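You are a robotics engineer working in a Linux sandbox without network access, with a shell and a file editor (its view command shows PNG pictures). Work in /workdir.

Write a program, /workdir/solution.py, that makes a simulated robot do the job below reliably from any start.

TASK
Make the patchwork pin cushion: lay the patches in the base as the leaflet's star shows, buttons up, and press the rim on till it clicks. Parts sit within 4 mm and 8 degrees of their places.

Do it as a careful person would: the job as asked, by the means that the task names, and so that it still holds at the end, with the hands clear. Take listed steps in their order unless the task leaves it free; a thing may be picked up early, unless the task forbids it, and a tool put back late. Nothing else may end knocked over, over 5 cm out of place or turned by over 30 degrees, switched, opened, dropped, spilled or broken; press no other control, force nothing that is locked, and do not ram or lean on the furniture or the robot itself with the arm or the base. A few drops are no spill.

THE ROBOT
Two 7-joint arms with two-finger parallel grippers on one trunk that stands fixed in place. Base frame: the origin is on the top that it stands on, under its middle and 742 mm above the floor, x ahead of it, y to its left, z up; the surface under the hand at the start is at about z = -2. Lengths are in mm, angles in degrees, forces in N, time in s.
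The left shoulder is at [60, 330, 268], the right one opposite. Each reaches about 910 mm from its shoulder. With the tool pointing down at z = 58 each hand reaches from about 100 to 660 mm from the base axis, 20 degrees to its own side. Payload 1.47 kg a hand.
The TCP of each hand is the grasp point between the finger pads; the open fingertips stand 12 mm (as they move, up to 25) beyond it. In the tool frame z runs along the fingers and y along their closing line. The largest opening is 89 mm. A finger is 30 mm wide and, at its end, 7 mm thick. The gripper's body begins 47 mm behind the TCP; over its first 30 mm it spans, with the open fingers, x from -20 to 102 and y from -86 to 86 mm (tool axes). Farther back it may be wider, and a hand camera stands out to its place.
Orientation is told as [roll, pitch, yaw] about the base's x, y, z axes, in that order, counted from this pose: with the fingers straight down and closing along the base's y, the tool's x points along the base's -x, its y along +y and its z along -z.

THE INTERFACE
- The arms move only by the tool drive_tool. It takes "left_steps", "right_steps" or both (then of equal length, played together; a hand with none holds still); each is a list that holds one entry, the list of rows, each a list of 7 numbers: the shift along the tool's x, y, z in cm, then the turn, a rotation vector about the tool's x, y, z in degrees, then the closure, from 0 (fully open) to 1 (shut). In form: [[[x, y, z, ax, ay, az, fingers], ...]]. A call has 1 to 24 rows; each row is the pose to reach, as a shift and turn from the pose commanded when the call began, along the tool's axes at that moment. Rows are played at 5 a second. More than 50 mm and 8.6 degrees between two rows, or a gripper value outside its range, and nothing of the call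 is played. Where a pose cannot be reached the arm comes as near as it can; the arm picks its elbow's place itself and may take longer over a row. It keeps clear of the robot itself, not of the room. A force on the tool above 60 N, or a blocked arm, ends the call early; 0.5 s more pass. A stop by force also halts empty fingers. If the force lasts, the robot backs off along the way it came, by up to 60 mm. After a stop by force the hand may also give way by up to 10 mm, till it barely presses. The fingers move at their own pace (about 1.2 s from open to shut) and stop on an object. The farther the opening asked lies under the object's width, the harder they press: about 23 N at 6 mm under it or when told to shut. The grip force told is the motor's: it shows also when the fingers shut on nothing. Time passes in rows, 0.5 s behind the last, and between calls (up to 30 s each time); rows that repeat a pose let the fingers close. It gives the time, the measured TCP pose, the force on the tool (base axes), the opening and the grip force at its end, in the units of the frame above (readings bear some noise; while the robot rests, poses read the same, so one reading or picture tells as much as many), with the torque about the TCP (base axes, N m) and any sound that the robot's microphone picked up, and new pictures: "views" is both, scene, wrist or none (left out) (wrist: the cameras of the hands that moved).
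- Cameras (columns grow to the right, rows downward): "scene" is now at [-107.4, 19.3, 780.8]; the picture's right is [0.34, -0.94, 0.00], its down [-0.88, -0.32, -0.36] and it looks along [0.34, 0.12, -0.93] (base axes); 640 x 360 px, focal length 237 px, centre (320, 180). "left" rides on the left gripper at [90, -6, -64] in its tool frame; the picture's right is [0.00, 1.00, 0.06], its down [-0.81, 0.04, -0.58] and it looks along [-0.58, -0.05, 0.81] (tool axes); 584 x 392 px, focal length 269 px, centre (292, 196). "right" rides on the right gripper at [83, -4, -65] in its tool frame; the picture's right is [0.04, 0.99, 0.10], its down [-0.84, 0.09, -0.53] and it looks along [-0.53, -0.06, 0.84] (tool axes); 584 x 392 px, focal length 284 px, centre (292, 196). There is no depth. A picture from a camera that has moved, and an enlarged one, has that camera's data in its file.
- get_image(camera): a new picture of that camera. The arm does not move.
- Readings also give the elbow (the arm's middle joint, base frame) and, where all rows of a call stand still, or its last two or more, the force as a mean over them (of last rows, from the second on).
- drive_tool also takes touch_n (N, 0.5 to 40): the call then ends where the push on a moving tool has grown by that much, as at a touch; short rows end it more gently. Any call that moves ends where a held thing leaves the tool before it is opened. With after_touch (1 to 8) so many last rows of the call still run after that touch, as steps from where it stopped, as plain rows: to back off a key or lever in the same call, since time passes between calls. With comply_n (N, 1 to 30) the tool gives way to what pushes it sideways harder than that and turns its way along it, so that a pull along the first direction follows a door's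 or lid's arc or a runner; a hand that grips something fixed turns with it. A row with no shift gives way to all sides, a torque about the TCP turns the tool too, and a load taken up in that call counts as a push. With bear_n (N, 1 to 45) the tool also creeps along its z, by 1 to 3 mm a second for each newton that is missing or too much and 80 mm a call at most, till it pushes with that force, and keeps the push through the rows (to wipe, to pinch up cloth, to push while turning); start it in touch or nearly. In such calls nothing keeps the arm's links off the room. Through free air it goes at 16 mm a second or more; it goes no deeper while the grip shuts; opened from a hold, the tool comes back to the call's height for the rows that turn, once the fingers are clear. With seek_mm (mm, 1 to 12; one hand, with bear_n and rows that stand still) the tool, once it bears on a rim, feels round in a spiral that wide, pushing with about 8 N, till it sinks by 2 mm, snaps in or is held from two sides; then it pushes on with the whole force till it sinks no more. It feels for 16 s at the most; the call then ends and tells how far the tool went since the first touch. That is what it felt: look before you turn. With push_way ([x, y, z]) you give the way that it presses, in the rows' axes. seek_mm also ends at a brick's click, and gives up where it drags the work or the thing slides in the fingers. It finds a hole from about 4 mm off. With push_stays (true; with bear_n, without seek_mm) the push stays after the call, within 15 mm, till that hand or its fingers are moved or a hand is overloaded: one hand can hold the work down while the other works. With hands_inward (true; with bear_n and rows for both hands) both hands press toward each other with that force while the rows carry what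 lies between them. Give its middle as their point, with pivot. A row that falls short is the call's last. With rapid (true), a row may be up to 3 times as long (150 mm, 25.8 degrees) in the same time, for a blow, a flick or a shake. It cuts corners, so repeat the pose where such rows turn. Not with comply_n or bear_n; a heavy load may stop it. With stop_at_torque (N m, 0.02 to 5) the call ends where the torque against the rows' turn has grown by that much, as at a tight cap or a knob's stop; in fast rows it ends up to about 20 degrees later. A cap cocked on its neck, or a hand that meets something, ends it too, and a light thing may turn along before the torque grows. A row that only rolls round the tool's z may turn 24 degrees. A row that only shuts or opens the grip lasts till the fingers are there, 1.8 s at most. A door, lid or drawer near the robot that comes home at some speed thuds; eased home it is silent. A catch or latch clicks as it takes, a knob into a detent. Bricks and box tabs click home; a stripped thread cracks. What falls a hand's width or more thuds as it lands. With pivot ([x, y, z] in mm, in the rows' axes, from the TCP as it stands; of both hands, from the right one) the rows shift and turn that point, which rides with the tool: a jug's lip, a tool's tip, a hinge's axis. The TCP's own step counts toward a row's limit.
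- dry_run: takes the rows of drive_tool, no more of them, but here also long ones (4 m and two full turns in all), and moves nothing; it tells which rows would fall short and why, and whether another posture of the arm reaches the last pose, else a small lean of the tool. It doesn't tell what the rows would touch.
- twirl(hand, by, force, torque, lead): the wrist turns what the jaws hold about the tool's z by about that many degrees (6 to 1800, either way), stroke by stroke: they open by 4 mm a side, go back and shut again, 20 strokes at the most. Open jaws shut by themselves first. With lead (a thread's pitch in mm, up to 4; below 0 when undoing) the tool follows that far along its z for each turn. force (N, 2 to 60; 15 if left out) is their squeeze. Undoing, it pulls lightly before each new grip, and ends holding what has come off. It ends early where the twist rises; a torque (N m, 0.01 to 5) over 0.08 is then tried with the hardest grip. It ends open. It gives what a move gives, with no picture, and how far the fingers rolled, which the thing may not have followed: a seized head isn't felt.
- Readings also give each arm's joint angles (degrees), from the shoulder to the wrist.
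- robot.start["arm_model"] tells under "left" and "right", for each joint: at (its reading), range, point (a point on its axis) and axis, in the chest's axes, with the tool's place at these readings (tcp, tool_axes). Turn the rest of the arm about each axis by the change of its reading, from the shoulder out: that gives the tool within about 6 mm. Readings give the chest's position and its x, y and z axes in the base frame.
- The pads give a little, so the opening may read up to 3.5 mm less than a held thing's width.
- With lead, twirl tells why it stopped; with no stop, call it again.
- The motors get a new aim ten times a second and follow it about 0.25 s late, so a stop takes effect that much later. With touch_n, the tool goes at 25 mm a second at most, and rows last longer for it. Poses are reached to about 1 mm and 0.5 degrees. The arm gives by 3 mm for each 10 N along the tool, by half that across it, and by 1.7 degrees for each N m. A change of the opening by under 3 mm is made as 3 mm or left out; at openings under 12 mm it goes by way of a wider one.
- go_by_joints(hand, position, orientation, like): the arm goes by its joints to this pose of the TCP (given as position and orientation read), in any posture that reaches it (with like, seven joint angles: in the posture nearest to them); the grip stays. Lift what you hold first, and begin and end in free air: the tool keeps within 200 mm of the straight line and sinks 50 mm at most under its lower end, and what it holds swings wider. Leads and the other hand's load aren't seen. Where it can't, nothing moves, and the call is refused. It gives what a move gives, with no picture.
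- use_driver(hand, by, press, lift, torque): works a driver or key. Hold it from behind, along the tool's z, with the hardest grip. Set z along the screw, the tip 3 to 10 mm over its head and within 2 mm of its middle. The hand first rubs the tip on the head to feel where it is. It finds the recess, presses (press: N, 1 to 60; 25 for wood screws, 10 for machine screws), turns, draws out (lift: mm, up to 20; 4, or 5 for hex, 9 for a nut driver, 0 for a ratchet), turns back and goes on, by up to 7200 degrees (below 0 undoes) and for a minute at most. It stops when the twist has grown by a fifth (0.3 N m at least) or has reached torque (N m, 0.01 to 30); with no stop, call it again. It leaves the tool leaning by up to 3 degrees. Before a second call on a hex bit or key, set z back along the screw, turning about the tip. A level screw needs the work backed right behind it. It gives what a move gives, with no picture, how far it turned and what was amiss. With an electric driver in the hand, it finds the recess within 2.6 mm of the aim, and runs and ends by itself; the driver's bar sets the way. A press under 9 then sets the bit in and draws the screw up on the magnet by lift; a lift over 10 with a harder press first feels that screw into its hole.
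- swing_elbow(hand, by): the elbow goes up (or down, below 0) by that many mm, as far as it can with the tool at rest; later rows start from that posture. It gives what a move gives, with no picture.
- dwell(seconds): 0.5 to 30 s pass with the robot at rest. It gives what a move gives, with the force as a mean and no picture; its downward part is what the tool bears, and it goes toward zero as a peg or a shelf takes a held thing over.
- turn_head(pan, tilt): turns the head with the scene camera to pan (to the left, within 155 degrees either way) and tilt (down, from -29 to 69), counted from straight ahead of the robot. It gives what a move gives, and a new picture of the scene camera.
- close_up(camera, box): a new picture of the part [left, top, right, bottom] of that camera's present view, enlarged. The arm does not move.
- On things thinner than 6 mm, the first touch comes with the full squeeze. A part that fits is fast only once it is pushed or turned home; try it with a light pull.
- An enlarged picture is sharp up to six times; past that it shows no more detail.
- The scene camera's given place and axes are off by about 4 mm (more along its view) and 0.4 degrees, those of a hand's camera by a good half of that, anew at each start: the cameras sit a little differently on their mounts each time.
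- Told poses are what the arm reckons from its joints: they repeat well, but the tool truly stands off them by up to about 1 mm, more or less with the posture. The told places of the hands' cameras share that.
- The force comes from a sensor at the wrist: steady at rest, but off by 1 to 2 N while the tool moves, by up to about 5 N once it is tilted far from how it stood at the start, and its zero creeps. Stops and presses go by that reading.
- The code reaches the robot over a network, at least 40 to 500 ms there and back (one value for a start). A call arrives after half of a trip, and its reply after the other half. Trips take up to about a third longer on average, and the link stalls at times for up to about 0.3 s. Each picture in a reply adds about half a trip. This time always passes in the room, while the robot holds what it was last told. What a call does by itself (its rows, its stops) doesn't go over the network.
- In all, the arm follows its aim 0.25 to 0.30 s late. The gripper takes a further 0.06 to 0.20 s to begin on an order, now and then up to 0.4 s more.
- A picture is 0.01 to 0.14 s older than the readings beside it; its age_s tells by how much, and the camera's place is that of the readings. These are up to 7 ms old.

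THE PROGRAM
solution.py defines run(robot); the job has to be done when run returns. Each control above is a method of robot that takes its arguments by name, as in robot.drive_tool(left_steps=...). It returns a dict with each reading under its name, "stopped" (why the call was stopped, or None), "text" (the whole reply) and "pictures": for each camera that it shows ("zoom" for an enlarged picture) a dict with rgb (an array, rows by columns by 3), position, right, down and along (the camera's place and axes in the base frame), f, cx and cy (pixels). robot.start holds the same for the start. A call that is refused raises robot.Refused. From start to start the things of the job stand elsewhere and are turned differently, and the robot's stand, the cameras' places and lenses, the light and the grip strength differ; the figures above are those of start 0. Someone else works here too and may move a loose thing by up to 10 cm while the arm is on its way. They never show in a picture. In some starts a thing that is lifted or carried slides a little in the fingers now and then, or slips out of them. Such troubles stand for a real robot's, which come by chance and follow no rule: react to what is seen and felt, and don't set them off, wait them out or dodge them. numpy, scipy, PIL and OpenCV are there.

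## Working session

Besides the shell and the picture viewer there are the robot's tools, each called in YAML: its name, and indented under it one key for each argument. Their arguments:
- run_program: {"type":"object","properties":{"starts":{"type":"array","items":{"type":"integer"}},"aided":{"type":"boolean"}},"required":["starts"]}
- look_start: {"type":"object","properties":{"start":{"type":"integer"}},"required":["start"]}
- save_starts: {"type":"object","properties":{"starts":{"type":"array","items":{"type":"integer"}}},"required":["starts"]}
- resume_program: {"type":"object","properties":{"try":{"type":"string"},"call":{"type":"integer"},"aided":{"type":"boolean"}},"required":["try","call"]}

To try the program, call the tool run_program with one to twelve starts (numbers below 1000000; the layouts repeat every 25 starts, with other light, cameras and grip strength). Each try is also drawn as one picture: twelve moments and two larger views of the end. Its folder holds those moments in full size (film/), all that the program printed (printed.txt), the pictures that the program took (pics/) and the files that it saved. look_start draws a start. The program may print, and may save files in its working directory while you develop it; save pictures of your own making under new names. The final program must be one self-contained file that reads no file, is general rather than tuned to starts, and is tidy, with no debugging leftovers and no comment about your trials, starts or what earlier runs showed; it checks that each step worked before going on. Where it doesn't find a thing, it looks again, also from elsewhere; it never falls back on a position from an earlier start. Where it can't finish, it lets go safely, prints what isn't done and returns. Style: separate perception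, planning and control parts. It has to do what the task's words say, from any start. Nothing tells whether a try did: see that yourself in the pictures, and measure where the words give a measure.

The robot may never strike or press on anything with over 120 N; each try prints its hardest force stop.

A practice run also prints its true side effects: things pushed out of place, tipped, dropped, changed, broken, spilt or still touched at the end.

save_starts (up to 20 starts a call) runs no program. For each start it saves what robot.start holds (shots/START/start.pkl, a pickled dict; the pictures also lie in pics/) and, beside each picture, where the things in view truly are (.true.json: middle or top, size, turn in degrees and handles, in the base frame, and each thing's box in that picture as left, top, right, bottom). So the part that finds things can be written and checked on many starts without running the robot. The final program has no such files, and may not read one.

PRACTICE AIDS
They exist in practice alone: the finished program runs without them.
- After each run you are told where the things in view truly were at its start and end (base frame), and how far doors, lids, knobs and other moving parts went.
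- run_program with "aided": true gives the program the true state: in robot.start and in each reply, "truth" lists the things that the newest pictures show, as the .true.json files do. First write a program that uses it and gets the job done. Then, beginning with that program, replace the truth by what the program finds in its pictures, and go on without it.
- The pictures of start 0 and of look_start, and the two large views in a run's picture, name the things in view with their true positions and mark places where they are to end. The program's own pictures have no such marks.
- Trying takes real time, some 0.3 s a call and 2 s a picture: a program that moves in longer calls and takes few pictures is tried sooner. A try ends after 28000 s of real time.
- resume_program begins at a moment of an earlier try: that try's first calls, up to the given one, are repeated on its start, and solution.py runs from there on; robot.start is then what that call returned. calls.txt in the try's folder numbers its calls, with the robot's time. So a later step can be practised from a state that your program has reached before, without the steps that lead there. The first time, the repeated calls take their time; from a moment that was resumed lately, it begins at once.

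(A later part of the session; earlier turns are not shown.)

```bash
cd /workdir && wc -l src/* && cat src/60_job.py
```

```text
    14 src/00_head.py
   118 src/10_geom.py
    90 src/12_solid.py
   177 src/15_parts.py
    42 src/17_robot.py
    62 src/20_view.py
   135 src/22_fit.py
   180 src/24_find.py
   153 src/30_scene.py
    93 src/40_kin.py
   179 src/42_room.py
   197 src/44_plan.py
   183 src/50_arm.py
   363 src/60_job.py
   199 src/70_run.py
  2185 total


@dataclass(eq=False)
class Load:
    """A part in a hand; hold is the tool's pose in the part's frame."""
    arm: Arm
    part: Part
    hold: Pose

    @property
    def pose(self):
        return self.arm.pose @ self.hold.inverse()

    @property
    def points(self):
        return load_points(self.part.shape, self.hold)


def surroundings(pose, radius):
    return pose.out(np.concatenate([at_height(circle(radius), z) for z in (0.0, BUTTON_TOP)]))


class Worker:
    """The robot's skills: getting about, looking, picking up, putting down and pressing."""

    def __init__(self, robot):
        self.link, self.scene, self.load = Link(robot), Scene(), None
        self.arms = {hand: Arm(self.link, hand) for hand in HANDS}
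        self.planner = Planner({hand: arm.kinematics for hand, arm in self.arms.items()}, self.scene)
        self.busy = set(HANDS)
        self.random = np.random.default_rng(0)

    @property
    def joints(self):
        return {hand: arm.joints for hand, arm in self.arms.items()}

    def go(self, arm, posture, pose):
        points = self.load.points if self.load and self.load.arm is arm else np.zeros((0, 3))
        postures = self.planner.route(arm.hand, self.joints, posture, points)
        if postures is None:
            raise Setback(f"the {arm.hand} arm has no free way")
        arm.follow(postures, pose)

    def park(self, hands=HANDS):
        """Till the leaflet is found the shoulders stay as they are: they swing below its top."""
        for arm in (self.arms[hand] for hand in hands if hand in self.busy):
            posture = parked(arm.joints, arm.joints[0] if self.scene.leaflet is None else 25.0)
            self.go(arm, posture, arm.kinematics.tool(posture))
            if self.scene.leaflet is not None:
                self.busy.discard(arm.hand)

    def visit(self, visits):
        """Makes the first of the visits that proves possible, and gives it."""
        trouble = Setback("the place is out of reach")
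        for visit in visits[:5]:
            try:
                self.park([hand for hand in HANDS if hand != visit.hand])
                self.busy.add(visit.hand)
                self.go(self.arms[visit.hand], visit.posture, visit.pose)
                return visit
            except Setback as setback:
                TRACE('visit failed', setback, visit.posture)
                trouble = setback
                self.planner.shunned.append((visit.hand, visit.posture))
                self.check_load()
        raise trouble

    def get_ready(self):
        for arm in self.arms.values():
            arm.calibrate(arm.lens)
            arm.asked = WIDEST if arm.camera_error is None else AJAR
            arm.move(arm.aim.raised(max(0.0, 345.0 - arm.aim.p[2])), step=25.0)
            for _ in range(3):
                if arm.camera_error is None:
                    arm.move(arm.aim.spun(25.0))
                    arm.calibrate(arm.look())
            if arm.camera_error is None:
                arm.camera_error = np.zeros(3)
            arm.set_opening(AJAR)

    def survey(self):
        """Looks over the whole table with the head's camera, the arms out of its way."""
        scene = self.scene
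        self.park(sorted(HANDS, key=lambda hand: -abs(self.arms[hand].pose.p[1])))
        view = View.of(self.link.call("turn_head", pan=0.0, tilt=62.0)["pictures"]["scene"])
        view = view.behind(arm.bulk() for arm in self.arms.values())
        if scene.leaflet_doubt:
            rough = find_leaflet(view, scene.table).pose
            zoom = self.link.close_up("scene", view, rough.out(1.15 * SHAPES["leaflet"].edges))
            scene.leaflet = fit_edges(zoom, SHAPES["leaflet"], rough, (7, 7, 6, 0, 0, 2)).pose
        view = view.behind(scene.fixtures())
        frames = find_parts(view, ("base", "rim"), scene.table + BOARD, scene.spots.reshape(-1, 3))
        areas = [surroundings(frame.pose, 170.0) for frame in frames[:3]]
        areas += [at_height(list(itertools.product(xs, ys)), 10.0)
                  for xs in ((-130, 290), (190, 630), (530, 1040)) for ys in ((-620, 60), (-60, 620))]
        for area in areas:
            scene.take_in(self.link.close_up("scene", view, area))
        TRACE('survey', scene.leaflet, scene.missing())

    def look_out(self):
        """Looks with a hand's camera where missing parts are likeliest."""
        spot = self.scene.next_spot()
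        visits = self.planner.looks(self.joints, spot, self.random.uniform(260.0, 320.0),
                                    self.random.uniform(0.0, 30.0))
        if visits:
            arm = self.arms[self.visit(visits).hand]
            view = arm.look(surroundings(Pose.flat(spot, 0.0), 170.0))
            self.scene.take_in(self.obstructed(view, arm))
        TRACE('look_out', spot, len(visits), self.scene.missing())

    def look_at_leaflet(self):
        """Measures the leaflet with a hand's camera, so that the arms can work close beside it."""
        scene = self.scene
        visit = self.visit(self.planner.looks(self.joints, scene.leaflet.out((0.0, -30.0, 200.0)), 330.0))
        view = self.arms[visit.hand].look().behind(arm.bulk(5) for arm in self.arms.values())
        starts = scene.leaflet.out(level_grid((-8.0, 9.0), (-24.0, 25.0), 8.0, 0.0).reshape(-1, 3))
        fit = best([fit_edges(view, SHAPES["leaflet"], Pose(start, scene.leaflet.R), (5, 5, 0, 0, 0, 1.2))
                    for start in at_height(starts, scene.table)])
        TRACE('leaflet', scene.leaflet, fit)
        if fit.score > 0.5:
            scene.leaflet, scene.leaflet_doubt = fit.pose, 0.0

    def obstructed(self, view, arm):
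        others = [other.bulk() for other in self.arms.values() if other is not arm]
        return view.behind(self.scene.fixtures() + others)

    def search(self, kinds, looks):
        """Looks about till all parts of these kinds are known, or the looks are used up."""
        for count in range(looks):
            if not set(kinds) & set(self.scene.missing()):
                return
            if self.scene.first("base") is None or count % 4 == 3:
                self.survey()
            else:
                self.look_out()

    def inspect(self, arm, part):
        """Measures a part from close by and gives the view; if it is not there, it counts as lost."""
        area = surroundings(part.pose, part.shape.radius + (25.0 if part.score == CERTAIN else 38.0))
        view = self.obstructed(arm.look(area), arm)
        fit = self.scene.measure_loose(view, part, area)
        TRACE('inspect', part.kind, part.pose, fit)
        if fit.score < 0.45:
            self.scene.refute(part)
            raise Setback(f"{part.name} is not where it was seen")
        part.pose, part.score = part.shape.alike(fit.pose, part.pose), CERTAIN
        return view

    def close_in(self, arm, part, grip, view):
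        """Brings the fingers round a part; they feel for a patch's top to be sure of its height."""
        for _ in range(2):
            at = part.pose @ grip.tool
            slant = 1.0 / -at.R[2, 2]
            arm.move(at.backed(18.0 * slant))
            if part.kind not in STAR:
                if not arm.feel(at) or arm.pose.p[2] < at.p[2] + 2.5:
                    return
                break
            try:
                touched = arm.feel(at.backed(-(BOARD + 4.0) * slant))
            except Shortfall:
                if abs(arm.pose.p[2] - at.p[2]) < 2.0:
                    return
                raise
            rise = arm.pose.p[2] + TIP_GAP - at.p[2]
            TRACE('pick touch', touched, rise, 180-grip.tool.tilt)
            if not touched or rise > BOARD + 2.0:
                break
            if abs(rise) < 2.5:
                return arm.move(at.raised(max(rise, 0.0)))
            arm.move(at.backed(18.0 * slant))
            part.pose = fit_on_level(view, part.shape, part.pose, part.pose.p[2] + rise).pose
        arm.move(grip.approach(part.pose))
        raise Setback(f"the fingers did not come down on {part.name} as they should")

    def grasp(self, part, transfers):
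        """Takes hold of a part by one of the transfers, and gives that transfer."""
        visit = self.visit([transfer.pick for transfer in transfers])
        transfer = next(transfer for transfer in transfers if transfer.pick is visit)
        arm, grip = self.arms[visit.hand], transfer.grip
        arm.set_opening(AJAR if part.kind in STAR else BAR_WIDTH + 12.0)
        view = self.inspect(arm, part)
        above = grip.approach(part.pose)
        shift, swing = above.gap(visit.pose)
        if shift > 22.0 or swing > 14.0:
            raise Setback(f"{part.name} lies otherwise than planned for")
        self.close_in(arm, part, grip, view)
        arm.set_opening(PINCH if part.shape is TRIANGLE else GRIP)
        hold = part.pose.inverse() @ arm.pose
        across = hold.R[:, 1]  # the fingers draw the part to their middle
        self.load = Load(arm, part, hold.moved(across * (across @ (grip.tool.p - hold.p))))
        TRACE('gripped', arm.opening, arm.reading('grip_force'), self.load.pose)
        return transfer

    def pick(self, part, transfers):
        """Picks a part up by one of the transfers, and gives that transfer's targets."""
        transfer = self.grasp(part, transfers)
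        self.scene.take(part)
        self.load.arm.lift(PATCH_TOP)
        self.load.arm.move(transfer.grip.approach(part.pose))
        return transfer.targets

    def nudge(self, part, goal):
        """Slides a laid patch to a pose by its button; one that rides high counts as loose."""
        self.grasp(part, self.planner.transfers(self.joints, part, [goal], True))
        if self.load.pose.p[2] < goal.p[2] + 3.5:
            self.slide(part.shape.alike(goal, part.pose))
        else:
            part.place = None
        self.release()

    def check_load(self):
        """Squeezes the load to feel whether it is still there; if not, it counts as lost."""
        if self.load is None:
            return
        load, asked = self.load, self.load.arm.asked
        load.arm.set_opening(GRIP)
        load.arm.play([load.arm.aim] * 3)
        if load.arm.opening > GRIP + 2.0:
            return load.arm.set_opening(asked)
        self.load = None
        load.arm.set_opening(AJAR)
        load.part.pose = load.pose
        self.scene.lose(load.part)
        raise Setback(f"{load.part.name} slipped out of the fingers")

    def measure_load(self):
        """Finds how the held patch sits in the fingers now."""
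        load, tool, shape = self.load, self.load.arm.pose, self.load.part.shape
        view = load.arm.look(surroundings(load.pose, shape.radius + 8.0))
        level = turn(2, tool.yaw)
        plain = fit_edges(view, shape, load.pose, (5, 1.5, 0, 0, 0, 8), level)
        fit = fit_tilt(view, shape, plain, (6, 1, 6, 2, 14, 4), level)
        TRACE('load', fit, load.pose.inverse() @ fit.pose)
        if fit.score < 0.3 or colour_share(view, load.part.kind, fit.pose) < 0.3:
            raise Setback(f"{load.part.name} is not seen clearly in the fingers")
        load.hold = fit.pose.inverse() @ tool

    def measure_base(self, arm, leeway):
        """Finds the base anew with a hand's camera, and gives the view."""
        scene, base = self.scene, self.scene.first("base")
        view = arm.look(base.pose.out((1.05 + leeway / RIM_HALF) * base.shape.edges))
        held = [Part(self.load.part.kind, self.load.pose)] if self.load else []
        clear = view.behind(solid for part in scene.laid() + held for solid in part.bulk())
        fit = scene.measure_base(clear, leeway)
        TRACE('base', fit, base.pose.inverse() @ fit.pose)
        if fit.score < 0.36:
            scene.lose(base)
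            raise Setback("the base is not where it was seen")
        scene.move_base(fit.pose)
        return view

    def overlook(self):
        """Brings a hand's camera over the base, and gives that arm."""
        base = self.scene.first("base")
        if base is None:
            raise Setback("the base is nowhere to be seen")
        return self.arms[self.visit(self.planner.looks(self.joints, base.pose.p + WALL_TOP * UP, 250.0)).hand]

    def look_at_base(self):
        return self.measure_base(self.overlook(), 25.0)

    def deliver(self, targets):
        """Carries the load till it hovers over one of the targets, and gives that one's index."""
        load = self.load
        visit = self.visit(self.planner.deliveries(load.arm.hand, self.joints, load.part.shape,
                                                   load.hold, targets))
        return visit.index

    def lower(self, target, height, below=3.0):
        """Lowers the load onto a target from some height; gives how far above it it touched."""
        arm, hold = self.load.arm, self.load.hold
        arm.move((target @ hold).raised(height))
        arm.feel((target @ hold).raised(-below), step=1.5)
        TRACE('lower', target.inverse() @ self.load.pose, arm.reading('wrist_force'))
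        return self.load.pose.p[2] - target.p[2]

    def slide(self, target):
        """Slides the load, which is down, level to a target."""
        arm = self.load.arm
        goal = target @ self.load.hold
        arm.move(Pose(at_height(goal.p, arm.aim.p[2] + 0.5), goal.R), step=2.0)
        TRACE('slid', target.inverse() @ self.load.pose, arm.reading('wrist_force'))

    def release(self):
        load, self.load = self.load, None
        load.part.pose = load.pose
        load.arm.set_opening(load.arm.opening + 9.0 if load.part.kind == "rim" else AJAR)
        load.arm.move(load.arm.aim.raised(LIFT))

    def put_aside(self, targets):
        """Puts the load down on the board or the table."""
        target = targets[self.deliver(targets)]
        if not -BOARD - 4.0 < self.lower(target, 28.0, BOARD + 5.0) < 8.0:
            self.load.arm.move(self.load.arm.aim.raised(LIFT))
            raise Setback("a spot that looked bare is not")
        self.release()

    def spread(self):
        """Puts the fingertips into the star's middle and edges the red triangles out."""
        base = self.scene.base
        tools = [base @ Pose.tool((BASE_FLOOR + 7.5 + FINGER_TIP) * UP, yaw) for yaw in SIDES]
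        visit = self.visit(self.planner.descents(self.joints, tools))
        arm = self.arms[visit.hand]
        arm.set_opening(RAKE)
        self.measure_base(arm, 6.0)
        tool = self.scene.base @ base.inverse() @ tools[visit.index]
        arm.move(tool.raised(24.0))
        if arm.feel(tool, step=2.2):
            raise Setback("something lies in the middle of the star")
        reach = MIDDLE_GAP - np.array([FINGER_HALF, arm.opening / 2 + FINGER_THICKNESS, 0.0])
        arm.move(tool)
        for way in direction(np.array([0.0, 180.0, 90.0, 270.0])):
            arm.move(tool, tool.moved(tool.R @ (reach * way)), step=3.5)
            TRACE('spread', tool.into(arm.pose.p), arm.reading('wrist_force'))
        arm.move(tool, step=5.0)
        arm.move(tool.raised(LIFT))
        for part in self.scene.all("red"):
            part.pose = self.scene.base @ part.place.home

    def shove(self, side, overhang):
        """Pushes the rim in from one of the base's sides till it meets the wall."""
        visit = self.visit(self.planner.shoves(self.joints, side, overhang))
        arm, start = self.arms[visit.hand], visit.pose.raised(-LIFT)
        arm.set_opening(AJAR)
        arm.move(start.raised(RIM_TOP + 14.0))
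        if arm.feel(start, step=3.0) and arm.pose.p[2] > start.p[2] + 6.0:
            raise Setback("the fingers did not come down beside the rim")
        arm.feel(arm.aim.moved(-(RUN_UP + overhang + 4.0) * self.scene.base.R @ direction(side)))
        TRACE('shove', side, overhang, self.scene.base.into(arm.pose.p), arm.reading('wrist_force'))
        arm.move(start.raised(2.0), visit.pose)

    def drive_both(self, rises, **options):
        """Takes both hands together through these heights over where they are."""
        for arm in self.arms.values():
            options.update(arm.rows([arm.aim.raised(rise) for rise in rises]))
        self.link.call("drive_tool", **options)
        for arm in self.arms.values():
            arm.aim = arm.pose

    def press(self):
        """Presses the rim down evenly with both hands, harder and harder till it clicks."""
        pair = next(iter(self.planner.presses(self.joints)), None)
        if pair is None:
            raise Setback("the hands cannot both reach the rim")
        first, second = sorted(pair, key=lambda visit: visit.hand not in self.busy)
        self.planner.shunned += [(visit.hand, visit.posture) for visit in pair]
        self.visit([first])
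        self.busy.add(second.hand)
        self.go(self.arms[second.hand], second.posture, second.pose)
        for visit in pair:
            arm, tool = self.arms[visit.hand], visit.pose.raised(-LIFT)
            arm.set_opening(SHUT)
            arm.move(tool.raised(18.0))
            if not arm.feel(tool.raised(-6.0)) or arm.pose.p[2] > tool.p[2] + 6.0:
                raise Setback("the rim is not felt where it should lie")
            TRACE('press touch', arm.hand, self.scene.base.into(tool.p), arm.pose.p[2] - tool.p[2])
        for force in (15.0, 26.0, 38.0):
            self.drive_both(np.zeros(12), bear_n=force)
            TRACE('press', force, *[arm.reading('wrist_force') for arm in self.arms.values()], self.link.clicked)
            if self.link.clicked:
                break
        self.drive_both(np.linspace(6.0, LIFT + 20.0, 12))
```

```bash
cd /workdir && cat src/30_scene.py src/70_run.py
```

```text
WORK_RADIUS = 640.0  # all work lies this near the base


class Scene:
    """What is known of the table, and where parts that are not known are likeliest to be."""

    def __init__(self):
        self.table = -3.0  # the top's height, good to a centimetre till a hand has measured it
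        self.leaflet = None
        self.leaflet_doubt = 10.0  # how far it may be off, as long as only the head has seen it
        self.base = None   # the base's pose as a hand last measured it
        self.refuted = []  # sightings that a close look did not bear out
        self.vacated = []  # the parts as they lay before they were taken
        self.parts = []
        self.spots = level_grid(*TABLE, 30.0, 15.0)
        self.chances = np.ones(self.spots.shape[:2])

    def all(self, kind):
        return [part for part in self.parts if part.kind == kind]

    def first(self, kind):
        return next(iter(self.all(kind)), None)

    def loose(self, kind):
        return [part for part in self.all(kind) if part.place is None]

    def laid(self):
        return [part for part in self.parts if part.place is not None]

    def missing(self):
        return [kind for kind, count in KIT.items() if len(self.all(kind)) < count]

    def free_places(self, kind):
        return [place for place in PLACES[kind] if all(part.place is not place for part in self.parts)]

    def fixtures(self):
        leaflet = [] if self.leaflet is None else Part("leaflet", self.leaflet).bulk()
        return [*POST, *(solid.grown(6.0) for solid in leaflet)]

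    def behind_leaflet(self, place):
        x, y, _ = self.leaflet.into(place)
        return abs(x) < 300.0 and y > 0.0

    def legible(self, view):
        """Which of the spots a view shows well enough to find a patch there."""
        steep = apart(self.spots, view.camera.p) < 1.8 * (view.camera.p[2] - self.table)
        return view.shows(self.spots) & steep

    def take_in(self, view):
        """Adds the missing parts that a view shows; the surest sightings of each kind are kept."""
        legible = self.legible(view)
        if not legible.any():
            return
        found = find_parts(view, KIT, self.table + BOARD / 2, self.spots[legible])
        for part in found:
            part.score -= 0.08 * sum(overlap(part, other) for other in self.refuted)
        found = [part for part in found if part.score > LIKELY]
        self.chances[ndimage.binary_erosion(legible, np.ones((3, 3)))] *= 0.03
        kept, base = [], self.first("base")
        for part in distinct(self.parts + found):
            near = base is None or apart(part.pose.p, base.pose.p) < WORK_RADIUS
            if near and sum(other.kind == part.kind for other in kept) < KIT[part.kind]:
                kept.append(part)
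        self.parts = kept

    def take(self, part):
        """Notes that the spot where a part lay flat on the board or the table is bare now."""
        if part.pose.tilt < 4.0 and part.pose.p[2] < self.base.p[2] + 4.0:
            self.vacated = [former for former in self.vacated if not overlap(former, part)]
            self.vacated.append(Part(part.kind, part.pose))

    def lose(self, part):
        """Forgets a part; it is likely near its last place."""
        self.parts.remove(part)
        self.chances += 3.0 * np.exp(-0.5 * (apart(self.spots, part.pose.p) / 90.0) ** 2)

    def refute(self, part):
        self.lose(part)
        self.refuted.append(part)

    def next_spot(self):
        """Where to look next for missing parts: the chances are best near the known ones."""
        nearest = np.min([apart(self.spots, part.pose.p) for part in self.parts], axis=0)
        bare = (np.abs(self.leaflet.into(self.spots)[..., :2]) > (210.0, 95.0)).any(axis=-1)
        bare &= (apart(self.spots, self.first("base").pose.p) < WORK_RADIUS) & (self.spots[..., 0] > -60.0)
        odds = ndimage.gaussian_filter(bare * self.chances * np.exp(-nearest / 120.0), 1.5) * bare
        spot = self.spots[np.unravel_index(odds.argmax(), odds.shape)]
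        self.chances[apart(self.spots, spot) < 70.0] *= 0.2
        return spot

    def move_base(self, pose):
        """Takes a new measure of the base, and with it of all that lies in it."""
        base = self.first("base")
        pose = base.shape.alike(pose, self.base or pose)
        for part in self.laid():
            part.pose = pose @ self.base.inverse() @ part.pose
        base.pose, base.score = pose, CERTAIN
        self.base, self.table = pose, pose.p[2] - BOARD

    def levels(self, place):
        """The heights at which a patch may lie flat near a place."""
        if np.abs(self.base.into(place)[:2]).max() < 75.0:
            return [self.base.p[2] + BASE_FLOOR]
        return [self.table, self.table + BOARD]

    def measure_base(self, view, leeway):
        """The fit of the base within some leeway; at first its height is known only roughly."""
        base, rises = self.first("base"), np.arange(-18.0, 13.0, 6.0) if self.base is None else [0.0]
        starts = [Pose(at_height(base.pose.p, self.table + BOARD + rise), base.pose.R) for rise in rises]
        ranges = (leeway, leeway, min(0.6 * leeway, 4.0), 0, 0, 0.2 * leeway)
        return best([fit_edges(view, base.shape, start, ranges) for start in starts])

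    def measure_loose(self, view, part, area):
        """The best fit of a loose part near the pose at which it is thought to be."""
        if part.kind not in STAR:
            on_base = apart(part.pose.p, self.base.p) < RIM_HALF
            return fit_rim(view, part.pose, self.base.p[2] + (RIM_SEAT + 6.0 if on_base else -3.0))
        if part.place is not None:
            return self.measure_laid(view, part)
        found = [seen for seen in find_parts(view, [part.kind], part.pose.p[2], area, 0.4)
                 if apart(seen.pose.p, part.pose.p) < 55.0
                 and not any(overlap(seen, other) for other in self.laid() if other.kind == part.kind)]
        fits = [fit_on_level(view, part.shape, seen.pose, z)
                for seen in found[:2] for z in self.levels(seen.pose.p)]
        plain = max(fits, key=lambda fit: fit.score, default=Fit(part.pose, 0.0, 0.0))
        TRACE('levels', *fits)
        return fit_tilt(view, part.shape, plain, (4, 4, 6, 14, 14, 3)) if fits else plain

    def measure_laid(self, view, part):
        """The fit of a patch that lies in the cushion."""
        view = view.behind(other.bulk()[1] for other in self.laid() if other is not part)
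        level = Pose.flat(at_height(part.pose.p, self.base.p[2] + BASE_FLOOR), part.pose.yaw)
        fit = fit_edges(view, LAID[part.kind], level, (5, 5, 0, 0, 0, 8))
        TRACE('laid', part.kind, fit, (self.base @ part.place.home).inverse() @ part.shape.alike(fit.pose, self.base @ part.place.home), round(100 * colour_share(view, part.kind, fit.pose)))
        return fit if colour_share(view, part.kind, fit.pose) > 0.25 else replace(fit, score=0.0)

    def due_pose(self, part):
        """Where a laid patch should lie: out of the way till the star is full, and then at home."""
        home, snug = (part.shape.alike(self.base @ part.place.home.moved(shift), part.pose)
                      for shift in (0.0, part.place.snug))
        nearer_snug = apart(part.pose.p, snug.p) < apart(part.pose.p, home.p)
        return snug if nearer_snug and self.free_places("yellow") else home

    def resting_poses(self, part):
        """Poses on bare spots, where a part can be put down for a new grip."""
        others = [other for other in self.parts if other.place is None and other is not part]
        if part.kind not in STAR:
            return [former.pose for former in self.vacated if former.kind == part.kind][-1:]
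        spots = [former.pose for former in self.vacated if former.kind in STAR
                 and all(apart(former.pose.p, other.pose.p) > other.shape.radius + 38.0 for other in others)]
        return [spot.spun(yaw) for spot in spots for yaw in np.arange(0.0, 360.0, 45.0)]


class Job:
    """The leaflet's steps, each checked and tried again if need be."""

    def __init__(self, robot):
        self.worker = Worker(robot)
        self.scene, self.planner = self.worker.scene, self.worker.planner
        self.middle_is_open = self.finished = False
        self.star_is_checked = True
        self.nudged = []

    def ways_aside(self, part):
        """The transfers that take a part in any way and put it on a bare spot in easy reach."""
        worker, scene = self.worker, self.scene
        if scene.leaflet_doubt and scene.behind_leaflet(part.pose.p):
            worker.look_at_leaflet()
        spots = [pose for pose in scene.resting_poses(part) if part.kind == "rim" or self.planner.handy(pose.p)]
        return self.planner.transfers(worker.joints, part, spots, False)

    def fetch(self, part):
        """Brings a part over a free place; gives that place and how the part is turned there.

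        A patch that cannot well be taken in a way fit for that is first moved to a handier spot.
        """
        worker, base, free = self.worker, self.scene.base, self.scene.free_places(part.kind)
        homes = [base @ place.home for place in free]
        transfers = self.planner.transfers(worker.joints, part, homes, True)
        if part.kind in STAR and least_cost(transfers) > AWKWARD:
            detours = self.ways_aside(part)
            if least_cost(detours) + REGRIP < least_cost(transfers):
                worker.put_aside(worker.pick(part, detours))
            transfers = self.planner.transfers(worker.joints, part, homes, True)
        if not transfers:
            self.scene.refute(part)
        targets = worker.pick(part, transfers)
        index = worker.deliver(targets)
        return free[index * len(free) // len(targets)], base.inverse() @ targets[index]

    def insert_patch(self, place, home):
        """Lowers the hovering patch into its place; where it catches, it is tried a little aside."""
        worker, scene, load = self.worker, self.scene, self.worker.load
        worker.measure_load()
        worker.measure_base(load.arm, 6.0)
        for aside in at_height([(0.0, 0.0), *circle(1.5, 6)[[0, 3, 1, 4, 2, 5]]], 0.0):
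            entry = home.moved(place.entry + aside)
            over = (scene.base @ entry @ load.hold).raised(PATCH_TOP + 6.0)
            load.arm.move(over.raised(max(load.arm.aim.p[2] - over.p[2], 0.0)), over)
            worker.measure_load()
            worker.measure_base(load.arm, 2.0)
            if worker.lower(scene.base @ entry, PATCH_TOP + 4.0) < 3.5:
                if place.snug.any():
                    worker.slide(scene.base @ home.moved(place.snug))
                return
            load.arm.move(load.arm.aim.raised(5.0))
        self.middle_is_open = self.star_is_checked = False
        raise Setback(f"{load.part.name} does not go into its place")

    def set_rim_down(self, home):
        """Sets the hovering rim on the wall a little aside, so that one corner dips over its edge."""
        worker, scene, load = self.worker, self.scene, self.worker.load
        worker.measure_base(load.arm, 7.0)
        aside = RIM_ASIDE * self.planner.handy_corner(worker.joints)
        target = scene.base @ Pose(at_height(aside, WALL_TOP), home.R)
        load.arm.move((target @ load.hold).raised(40.0))
        worker.link.clicked = False
        if worker.lower(target, 20.0) > 7.0:
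            self.star_is_checked = False
            raise Setback("the rim does not come down on the wall")

    def lay(self, kind):
        worker, scene = self.worker, self.scene
        worker.search([kind], 2 if scene.loose(kind) else 4)
        if not scene.loose(kind):
            raise Setback(f"{name(kind)} is nowhere to be seen")
        part = min(scene.loose(kind), key=lambda part: apart(part.pose.p, scene.base.p))
        place, home = self.fetch(part)
        arm = worker.load.arm
        if kind in STAR:
            self.insert_patch(place, home)
        else:
            self.set_rim_down(home)
        worker.release()
        part.place = place
        if kind in STAR:
            self.check([part], worker.measure_base(arm, 3.0))

    def lies_well(self, part, view):
        """Measures a laid patch; gives None if it is not seen."""
        fit = self.scene.measure_laid(view, part)
        if fit.score < 0.3:
            return None
        part.pose = fit.pose
        distance, angle = part.pose.gap(self.scene.due_pose(part))
        return distance < 5.0 and angle < 8.0

    def check(self, parts, view):
        """Sees that laid patches lie in their places; what does not is put right."""
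        worker, scene = self.worker, self.scene
        doubted = [part for part in parts if not self.lies_well(part, view)]
        if doubted:
            view = worker.look_at_base()
        for part, verdict in [(part, self.lies_well(part, view)) for part in doubted]:
            if verdict is None:
                scene.lose(part)
                raise Setback(f"{part.name} is not seen in its place")
            if not verdict and part not in self.nudged:
                self.nudged.append(part)
                worker.nudge(part, scene.due_pose(part))

    def seat_rim(self):
        """Shoves the rim from where it hangs over till it drops round the wall."""
        worker, scene, rim = self.worker, self.scene, self.scene.first("rim")
        for _ in range(7):
            worker.inspect(worker.overlook(), rim)
            lie = scene.base.inverse() @ rim.pose
            TRACE('rim lies', lie)
            if lie.tilt < 1.9 and lie.p[2] < RIM_SEAT + 6.0:
                return scene.move_base(Pose.flat(at_height(rim.pose.p, scene.base.p[2]), rim.pose.yaw))
            side = max(SIDES, key=lambda side: direction(side) @ (lie.p + 150.0 * lie.R[:, 2]))
            if abs(direction(side) @ lie.p) > 14.0:
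                break
            worker.shove(side, max(direction(side) @ lie.p, 2.0))
        rim.place = None
        raise Setback("the rim does not go over the wall")

    def step(self):
        """Does the next thing that is left to do."""
        worker, scene = self.worker, self.scene
        kind = next((kind for kind in PLACES if scene.free_places(kind)), None)
        if scene.base is None or scene.first("base") is None:
            worker.search(KIT, 4)
            worker.look_at_base()
        elif not self.star_is_checked:
            self.check([part for part in scene.laid() if part.kind in STAR], worker.look_at_base())
            self.star_is_checked = True
        elif kind == "yellow" and not self.middle_is_open:
            self.star_is_checked = False
            worker.spread()
            self.middle_is_open = self.star_is_checked = True
        elif kind is not None:
            self.lay(kind)
            self.star_is_checked = kind == "rim" or any(map(scene.free_places, STAR))
        else:
            self.seat_rim()
            worker.press()
            self.finished = worker.link.clicked
            if not self.finished:
                raise Setback("the rim does not click")

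    def clear_hands(self):
        """Lifts the hands clear and puts down what they hold."""
        worker = self.worker
        worker.check_load()
        for arm in worker.arms.values():
            lacking = self.scene.table + 115.0 - arm.aim.p[2]
            if lacking > 5.0:
                arm.lift(lacking)
        if worker.load:
            worker.put_aside(self.scene.resting_poses(worker.load.part))

    def work(self):
        """Goes on till the job is done or too much has gone wrong."""
        self.worker.get_ready()
        in_a_row = in_all = 0
        while not self.finished and in_a_row < 10 and in_all < 45:
            try:
                if in_a_row:
                    self.clear_hands()
                self.step()
                in_a_row = 0
                self.planner.shunned.clear()
            except Setback as setback:
                print(f"Setback: {setback}")
                in_a_row, in_all = in_a_row + 1, in_all + 1
                if isinstance(setback, Shortfall):
                    self.planner.shunned.append((setback.hand, setback.posture))

    def withdraw(self):
        for _ in range(3):
            try:
                self.clear_hands()
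                TRACE('final', self.finished and self.worker.overlook().look() and 0)
                return self.worker.park()
            except Setback as setback:
                print(f"Setback: {setback}")

    def report(self):
        if self.finished:
            return "The pin cushion is made."
        left = [f"{len(self.scene.free_places(kind))} x {kind}" for kind in PLACES if self.scene.free_places(kind)]
        return f"Not done: the rim has not clicked; parts not laid: {', '.join(left) or 'none'}."


def run(robot):
    job = Job(robot)
    job.work()
    job.withdraw()
    print(job.report())
```

```bash
cd /workdir && cat src/00_head.py src/10_geom.py src/15_parts.py src/17_robot.py src/20_view.py
```

```text
"""Makes the patchwork pin cushion: lays thirteen patches as a star and presses the rim on.

Lengths are in mm, angles in degrees, places in the robot's base frame.
"""
import itertools
from dataclasses import dataclass, field, replace

import cv2
import numpy as np
from scipy import ndimage
from scipy.spatial import ConvexHull
from scipy.spatial.distance import cdist
from scipy.spatial.transform import Rotation


# ---------------------------------------------------------------------------------------------
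# Geometry
# ---------------------------------------------------------------------------------------------

HANDS = ("left", "right")
UP = np.array([0.0, 0.0, 1.0])
TOOL_DOWN = np.diag([-1.0, 1.0, -1.0])


def turn(axis, degrees):
    """Rotation matrices about a base axis (0, 1 or 2) for one angle or an array of angles."""
    a = np.radians(degrees)
    i, j = (axis + 1) % 3, (axis + 2) % 3
    m = np.zeros(np.shape(a) + (3, 3))
    m[..., axis, axis] = 1.0
    m[..., i, i] = m[..., j, j] = np.cos(a)
    m[..., j, i], m[..., i, j] = np.sin(a), -np.sin(a)
    return m


def from_rotvec(degrees):
    return Rotation.from_rotvec(degrees, degrees=True).as_matrix()


def to_rotvec(matrix):
    return Rotation.from_matrix(matrix).as_rotvec(degrees=True)


def wrap(degrees, period=360.0):
    return (degrees + period / 2) % period - period / 2


def heading(vector):
    return float(np.degrees(np.arctan2(vector[1], vector[0])))


def direction(degrees):
    return turn(2, degrees)[..., 0]


def length(vectors):
    return np.linalg.norm(vectors, axis=-1)


def unit(vectors):
    return vectors / np.maximum(length(vectors), 1e-9)[..., None]


def apart(a, b):
    """Level distance between two places."""
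    return length(np.asarray(a)[..., :2] - np.asarray(b)[..., :2])


def at_height(places, z):
    """The given places (two or three coordinates each) at the height z."""
    flat = np.asarray(places, float)[..., :2]
    return np.concatenate([flat, np.broadcast_to(z, flat.shape[:-1])[..., None]], axis=-1)


@dataclass(frozen=True, eq=False)
class Pose:
    """A place p and axes R (as columns)."""
    p: np.ndarray
    R: np.ndarray

    @staticmethod
    def flat(place, yaw):
        return Pose(np.array(place, float), turn(2, yaw))

    @staticmethod
    def tool(place, yaw, pitch=0.0):
        """A tool pose with a level closing line; a positive pitch raises the camera's side."""
        return Pose(np.array(place, float), turn(2, yaw) @ turn(1, pitch) @ TOOL_DOWN)

    def __matmul__(self, other):
        return Pose(self.p + self.R @ other.p, self.R @ other.R)

    def inverse(self):
        return Pose(-self.R.T @ self.p, self.R.T)

    def out(self, points):
        """Points of this frame in the frame around it."""
        return np.asarray(points, float) @ self.R.T + self.p

    def into(self, points):
        return (np.asarray(points, float) - self.p) @ self.R

    def moved(self, shift):
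        return Pose(self.p + shift, self.R)

    def raised(self, by):
        return self.moved(by * UP)

    def backed(self, by):
        """Drawn back along its own z."""
        return self.moved(-by * self.R[:, 2])

    def spun(self, degrees):
        """Turned about its own z."""
        return Pose(self.p, self.R @ turn(2, degrees))

    def towards(self, other, share):
        swing = to_rotvec(self.R.T @ other.R)
        return Pose(self.p + share * (other.p - self.p), self.R @ from_rotvec(share * swing))

    def gap(self, other):
        """Distance and angle to another pose."""
        return float(length(other.p - self.p)), float(length(to_rotvec(self.R.T @ other.R)))

    @property
    def yaw(self):
        return wrap(heading(self.R[:, 1]) - 90.0)

    @property
    def tilt(self):
        return float(np.degrees(np.arccos(np.clip(self.R[2, 2], -1, 1))))



# ---------------------------------------------------------------------------------------------
# The kit
# ---------------------------------------------------------------------------------------------

BOARD = 8.0         # thickness of the project board
PATCH_TOP = 14.0    # heights over a part's own underside
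BUTTON_TOP = 26.0
BASE_FLOOR = 10.0
WALL_TOP = 22.0
RIM_TOP = 20.0
RIM_SEAT = 10.0     # the seated rim's underside over the base's
BUTTON_WIDTH = 14.0
BAR_WIDTH = 21.5    # of the rim's four bars
BAR_MIDDLE = 80.0   # from the rim's middle
RIM_HALF = 90.5


@dataclass(frozen=True, eq=False)
class Shape:
    """The look of a part in its own frame, whose origin is on its underside."""
    edges: np.ndarray        # short pieces (n, 2, 3) of its edges
    bulk: tuple              # the solids that it is made of
    period: float = 360.0    # the turn after which it looks the same
    plan: np.ndarray = None  # longer pieces of its level top outline
    face: np.ndarray = None  # points that show its colour

    def outline(self, eye):
        return self.edges[~hidden(self.edges.mean(axis=1), eye, self.bulk)]

    def only(self, chosen):
        return replace(self, edges=self.edges[chosen])

    def alike(self, pose, model):
        """Of the poses that look the same as `pose`, the one turned most like the model."""
        spin = wrap(model.yaw - pose.yaw)
        return pose.spun(spin - wrap(spin, self.period))

    @property
    def radius(self):
        return float(length(self.edges[..., :2]).max())

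    @property
    def core(self):
        """A radius that lies wholly inside the outline."""
        return 0.5 * self.radius * (0.75 if self.period > 90.0 else 1.3)


def square(half):
    return half * np.array([[1.0, 1.0], [-1.0, 1.0], [-1.0, -1.0], [1.0, -1.0]])


def circle(radius, count=12):
    return radius * direction(np.arange(count) * 360.0 / count)[:, :2]


def frame_bars(inner, outer, heights):
    bar = Solid.box((inner, outer), (-outer, outer), heights).grown(-0.3)
    return tuple(bar.placed(Pose.flat(np.zeros(3), yaw)) for yaw in (0, 90, 180, 270))


def patch_shape(corners, period):
    """A padded prism with its button over the origin."""
    button = circle(BUTTON_WIDTH / 2 * 1.02)
    edges = [cut_loop(corners, 12.0, 6.5, 1.5), cut_loop(corners, 2.4, 6.5, 1.5),
             cut_loop(button, 23.4, 9.0), cut_loop(circle(4.7, 8), BUTTON_TOP, 9.0)]
    body = Solid.around(np.concatenate([at_height(0.99 * corners, z) for z in (0.0, 11.9)]))
    knob = Solid.around(np.concatenate([at_height(button, z) for z in (12.0, 23.2)]))
    face = cut_loop(0.8 * corners, PATCH_TOP, 3.0)[:, 0]
    return Shape(np.concatenate(edges), (body, knob), period, cut_loop(corners, 12.0, 18.0, 2.0), face)


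def base_shape():
    loops = ((90.5, 9.3), (82.5, 21.8), (73.0, 21.8), (73.0, BASE_FLOOR))
    edges = np.concatenate([cut_loop(square(half), z, 20.0, 4.0) for half, z in loops])
    plan = np.concatenate([cut_loop(square(half), 18.0, 28.0, 4.0) for half in (90.0, 73.0)])
    return Shape(edges, frame_bars(73.0, 82.5, (0.0, 21.8)), 90.0, plan,
                 cut_loop(square(78.0), WALL_TOP, 10.0)[:, 0])


def rim_shape():
    loops = ((90.5, 19.7), (69.3, 19.7))
    edges = np.concatenate([cut_loop(square(half), z, 16.0, 3.0) for half, z in loops])
    plan = np.concatenate([cut_loop(square(half), 18.0, 28.0, 4.0) for half, _ in loops])
    bulk = frame_bars(69.3, 90.5, (12.0, 19.7)) + frame_bars(83.0, 90.5, (0.0, 19.7))
    return Shape(edges, bulk, 90.0, plan, cut_loop(square(BAR_MIDDLE), RIM_TOP, 10.0)[:, 0])


SHEET = Pose(np.array([0.0, -95.0, 4.0]), turn(0, 59.7))  # in the leaflet's frame; z is its front


def leaflet_print():
    """Points on the leaflet's front, and how far each lies in its title or one of its pictures."""
    x, y = np.mgrid[-203:210:14, 4:300:14].reshape(2, -1)
    across = np.abs(wrap(x - 50.0, 100.0))
    up = np.minimum(np.abs(y - 191.0) + 3.0, np.abs(y - 64.0) - 3.0)
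    title = (np.abs(y - 284.0) < 10.0) & (np.abs(x + 20.0) < 177.0)
    ink = np.clip((43.0 - np.maximum(across, up)) / 12.0, 0.0, 1.0) + 0.8 * title
    return SHEET.out(np.stack([x, y, np.zeros_like(x)], axis=1)), ink


def leaflet_shape():
    """A sheet that faces -y and leans on two ribs over a foot plate."""
    sheet = SHEET.out([[-210, 0, 0], [210, 0, 0], [210, 301, 0], [-210, 301, 0]])
    lines = list(zip(sheet, np.roll(sheet, -1, axis=0))) + [((-210, 96, 2), (210, 96, 2))]
    for side in (-1, 1):
        lines += [((210 * side, -95, 2), (210 * side, 96, 2)),
                  ((124 * side, 89, 3), (124 * side, 27, 210))]
    edges = np.concatenate([cut_line(a, b, 50.0, 5.0) for a, b in lines])
    slab = Solid.around(np.concatenate([sheet + 2 * UP, sheet - 2 * UP])).grown(-0.5)
    return Shape(edges, (slab,))


SQUARE = patch_shape(np.concatenate([[[23.6, -21.1], [23.6, 21.1]] @ turn(2, yaw)[:2, :2].T
                                     for yaw in (0, 90, 180, 270)]), 90.0)
# A triangle's x points from its button to its long side.
TRIANGLE = patch_shape(np.array([[13.5, -27.5], [13.5, 27.5], [10.7, 30.3], [-18.0, 1.6],
                                 [-18.0, -1.6], [10.7, -30.3]]), 360.0)
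SHAPES = {"blue": SQUARE, "yellow": SQUARE, "red": TRIANGLE, "cream": TRIANGLE,
          "base": base_shape(), "rim": rim_shape(), "leaflet": leaflet_shape()}


# Laid among others, a patch shows only its top.
LAID = {kind: shape.only(shape.edges[:, 0, 2] > 10.0) for kind, shape in SHAPES.items()}


@dataclass(frozen=True, eq=False)
class Place:
    """A part's place in the base's frame.

    The part is let down where it has most room and then slid out of the way of the next ones.
    """
    home: Pose
    entry: np.ndarray  # shifts from home
    snug: np.ndarray


def places(count, home, yaw=0.0, entry=(0.0, 0.0), snug=(0.0, 0.0), z=BASE_FLOOR):
    """A place and its copies round the base's middle."""
    quarters = [Pose.flat(np.zeros(3), 90.0 * i) for i in range(count)]
    return [Place(quarter @ Pose.flat((*home, z), yaw), *quarter.out(at_height([entry, snug], 0.0)))
            for quarter in quarters]


# The leaflet's star, in the leaflet's order.
STAR = {"blue": places(4, (48.0, 48.0), 0.0, (-3.0, -3.0), (1.0, 1.0)),
        "red": places(4, (-9.9, 38.1), 45.0, (1.6, 1.9), (-0.5, -4.6)),
        "cream": places(4, (9.9, 57.9), 225.0, (-1.0, -1.4), (0.6, 1.0)),
        "yellow": places(1, (0.0, 0.0))}
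PLACES = {**STAR, "rim": places(1, (0.0, 0.0), z=RIM_SEAT + 1.0)}
KIT = {"base": 1, **{kind: len(its_places) for kind, its_places in PLACES.items()}}
MIDDLE_GAP = 25.4  # how far from the middle the red triangles must lie to let the last patch in


def name(kind):
    return f"a {kind} patch" if kind in STAR else f"the {kind}"


@dataclass(eq=False)
class Part:
    """A part as last seen; it has a place once it lies in the cushion."""
    kind: str
    pose: Pose
    score: float = 1.0
    place: Place = None

    @property
    def shape(self):
        return SHAPES[self.kind]

    @property
    def name(self):
        return name(self.kind)

    def bulk(self):
        return [solid.placed(self.pose).grown(1.0) for solid in self.shape.bulk]


# ---------------------------------------------------------------------------------------------
# The robot's own measures
# ---------------------------------------------------------------------------------------------

WIDEST = 88.7
FINGER_TIP = 25.2  # how far the nearly shut fingers stand beyond the TCP
OPEN_TIP = 12.0
FINGER_HALF = 15.0
FINGER_THICKNESS = 7.0
HAND_CAMERA = np.array([86.0, -5.0, -65.0])
CLEAR_SIGHT = np.array([-0.38, 0.0, 0.925])  # a hand camera's line of sight past the fingers
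POST = (Balls(np.array([[0.0, 0.0, 10.0]]), np.array([54.0])),
        Block(Pose.flat((-20, 0, 90), 0), (102, 28, 22)),
        Block(Pose.flat((-100, 0, 130), 0), (40, 38, 35)),
        Block(Pose(np.array([-92.0, 0.0, 420.0]), turn(1, -12.7)), (22, 20, 350)))
HEAD = Block(Pose.flat((-140, 0, 780), 0), (80, 80, 70))


def finger_end(opening):
    """How far the fingers are seen to stand beyond the TCP; they swing on 55 mm links."""
    return np.sqrt(55.0 ** 2 - ((opening - 17.0) / 2) ** 2) - 32.03


def finger_shape(opening):
    """The fingers' outline as their own camera sees it, in the tool's frame."""
    lines = (((16.0, 7.27, -1.0), (16.0, 7.27, -15.0), 5.0), ((16.0, 3.0, 0.0), (16.0, 6.5, 0.0), 1.8),
             ((11.0, 0.0, 0.5), (-11.0, 0.0, 0.5), 7.0), ((-13.8, 0.0, -3.5), (-13.8, 0.0, -27.5), 8.0),
             ((11.0, 12.06, -20.0), (11.0, 12.06, -34.0), 7.0))
    one = np.concatenate([cut_line(*line) for line in lines]) + [0.0, opening / 2, finger_end(opening)]
    return Shape(np.concatenate([one, one * [1, -1, 1]]), ())


def finger_bulk(tool, opening):
    """Solids round the fingers and their links."""
    profiles = (((-0.5, 1.0), (8.0, 1.0), (8.0, -45.0), (-0.5, -45.0)),
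                ((0.0, -17.0), (13.0, -17.0), (17.0, -48.0), (0.0, -48.0)),
                ((0.0, -45.0), (17.0, -45.0), (55.0, -85.0), (0.0, -85.0)))
    return [Solid.around(tool.out([(x, side * (opening / 2 + y), finger_end(opening) + z)
                                   for x in (-15.5, 16.5) for y, z in profile]))
            for profile in profiles for side in (-1, 1)]


# ---------------------------------------------------------------------------------------------
# Perception
# ---------------------------------------------------------------------------------------------

@dataclass(frozen=True, eq=False)
class View:
    """A picture, its camera, and the bodies known to stand in its way."""
    rgb: np.ndarray
    camera: Pose
    f: float
    centre: np.ndarray
    blockers: tuple = ()

    @staticmethod
    def of(picture):
        axes = np.column_stack([picture[name] for name in ("right", "down", "along")])
        return View(np.asarray(picture["rgb"], np.float32),
                    Pose(np.asarray(picture["position"], float), axes),
                    float(picture["f"]), np.array([picture["cx"], picture["cy"]], float))

    @property
    def size(self):
        return np.array(self.rgb.shape[1::-1], float)

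    def behind(self, bodies):
        return replace(self, blockers=self.blockers + tuple(bodies))

    def project(self, points):
        local = self.camera.into(points)
        return self.centre + self.f * local[..., :2] / np.maximum(local[..., 2:], 1.0)

    def shows(self, points):
        pixels = self.project(points)
        inside = ((pixels > 2.0) & (pixels < self.size - 2.0)).all(axis=-1)
        return inside & ~hidden(points, self.camera.p, self.blockers)

    def pixel_size(self, points):
        return np.maximum(self.camera.into(points)[..., 2], 1.0) / self.f

    def cells(self, pixels):
        """The rows and columns in which pixel positions lie."""
        columns, rows = np.moveaxis(np.clip(pixels, 0, self.size - 1).astype(int), -1, 0)
        return rows, columns

    def sample(self, pixels):
        grid = np.clip(pixels - 0.5, -1e4, 1e4).astype(np.float32).reshape(len(pixels), -1, 2)
        colours = cv2.remap(self.rgb, grid, None, cv2.INTER_LINEAR, borderMode=cv2.BORDER_REPLICATE)
        return colours.reshape(pixels.shape[:-1] + (3,))

    def colour(self, points):
        """The usual colour at those of the points that are in sight."""
        shown = points[self.shows(points)]
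        return np.median(self.sample(self.project(shown)), axis=0) if len(shown) else np.zeros(3)

    def box(self, points):
        """The part of the picture that holds these points."""
        pixels = self.project(points).reshape(-1, 2)
        low = np.clip(np.floor(pixels.min(axis=0)), 0, self.size - 40)
        high = np.clip(np.ceil(pixels.max(axis=0)), low + 40, self.size)
        return [int(v) for v in (*low, *high)]
```

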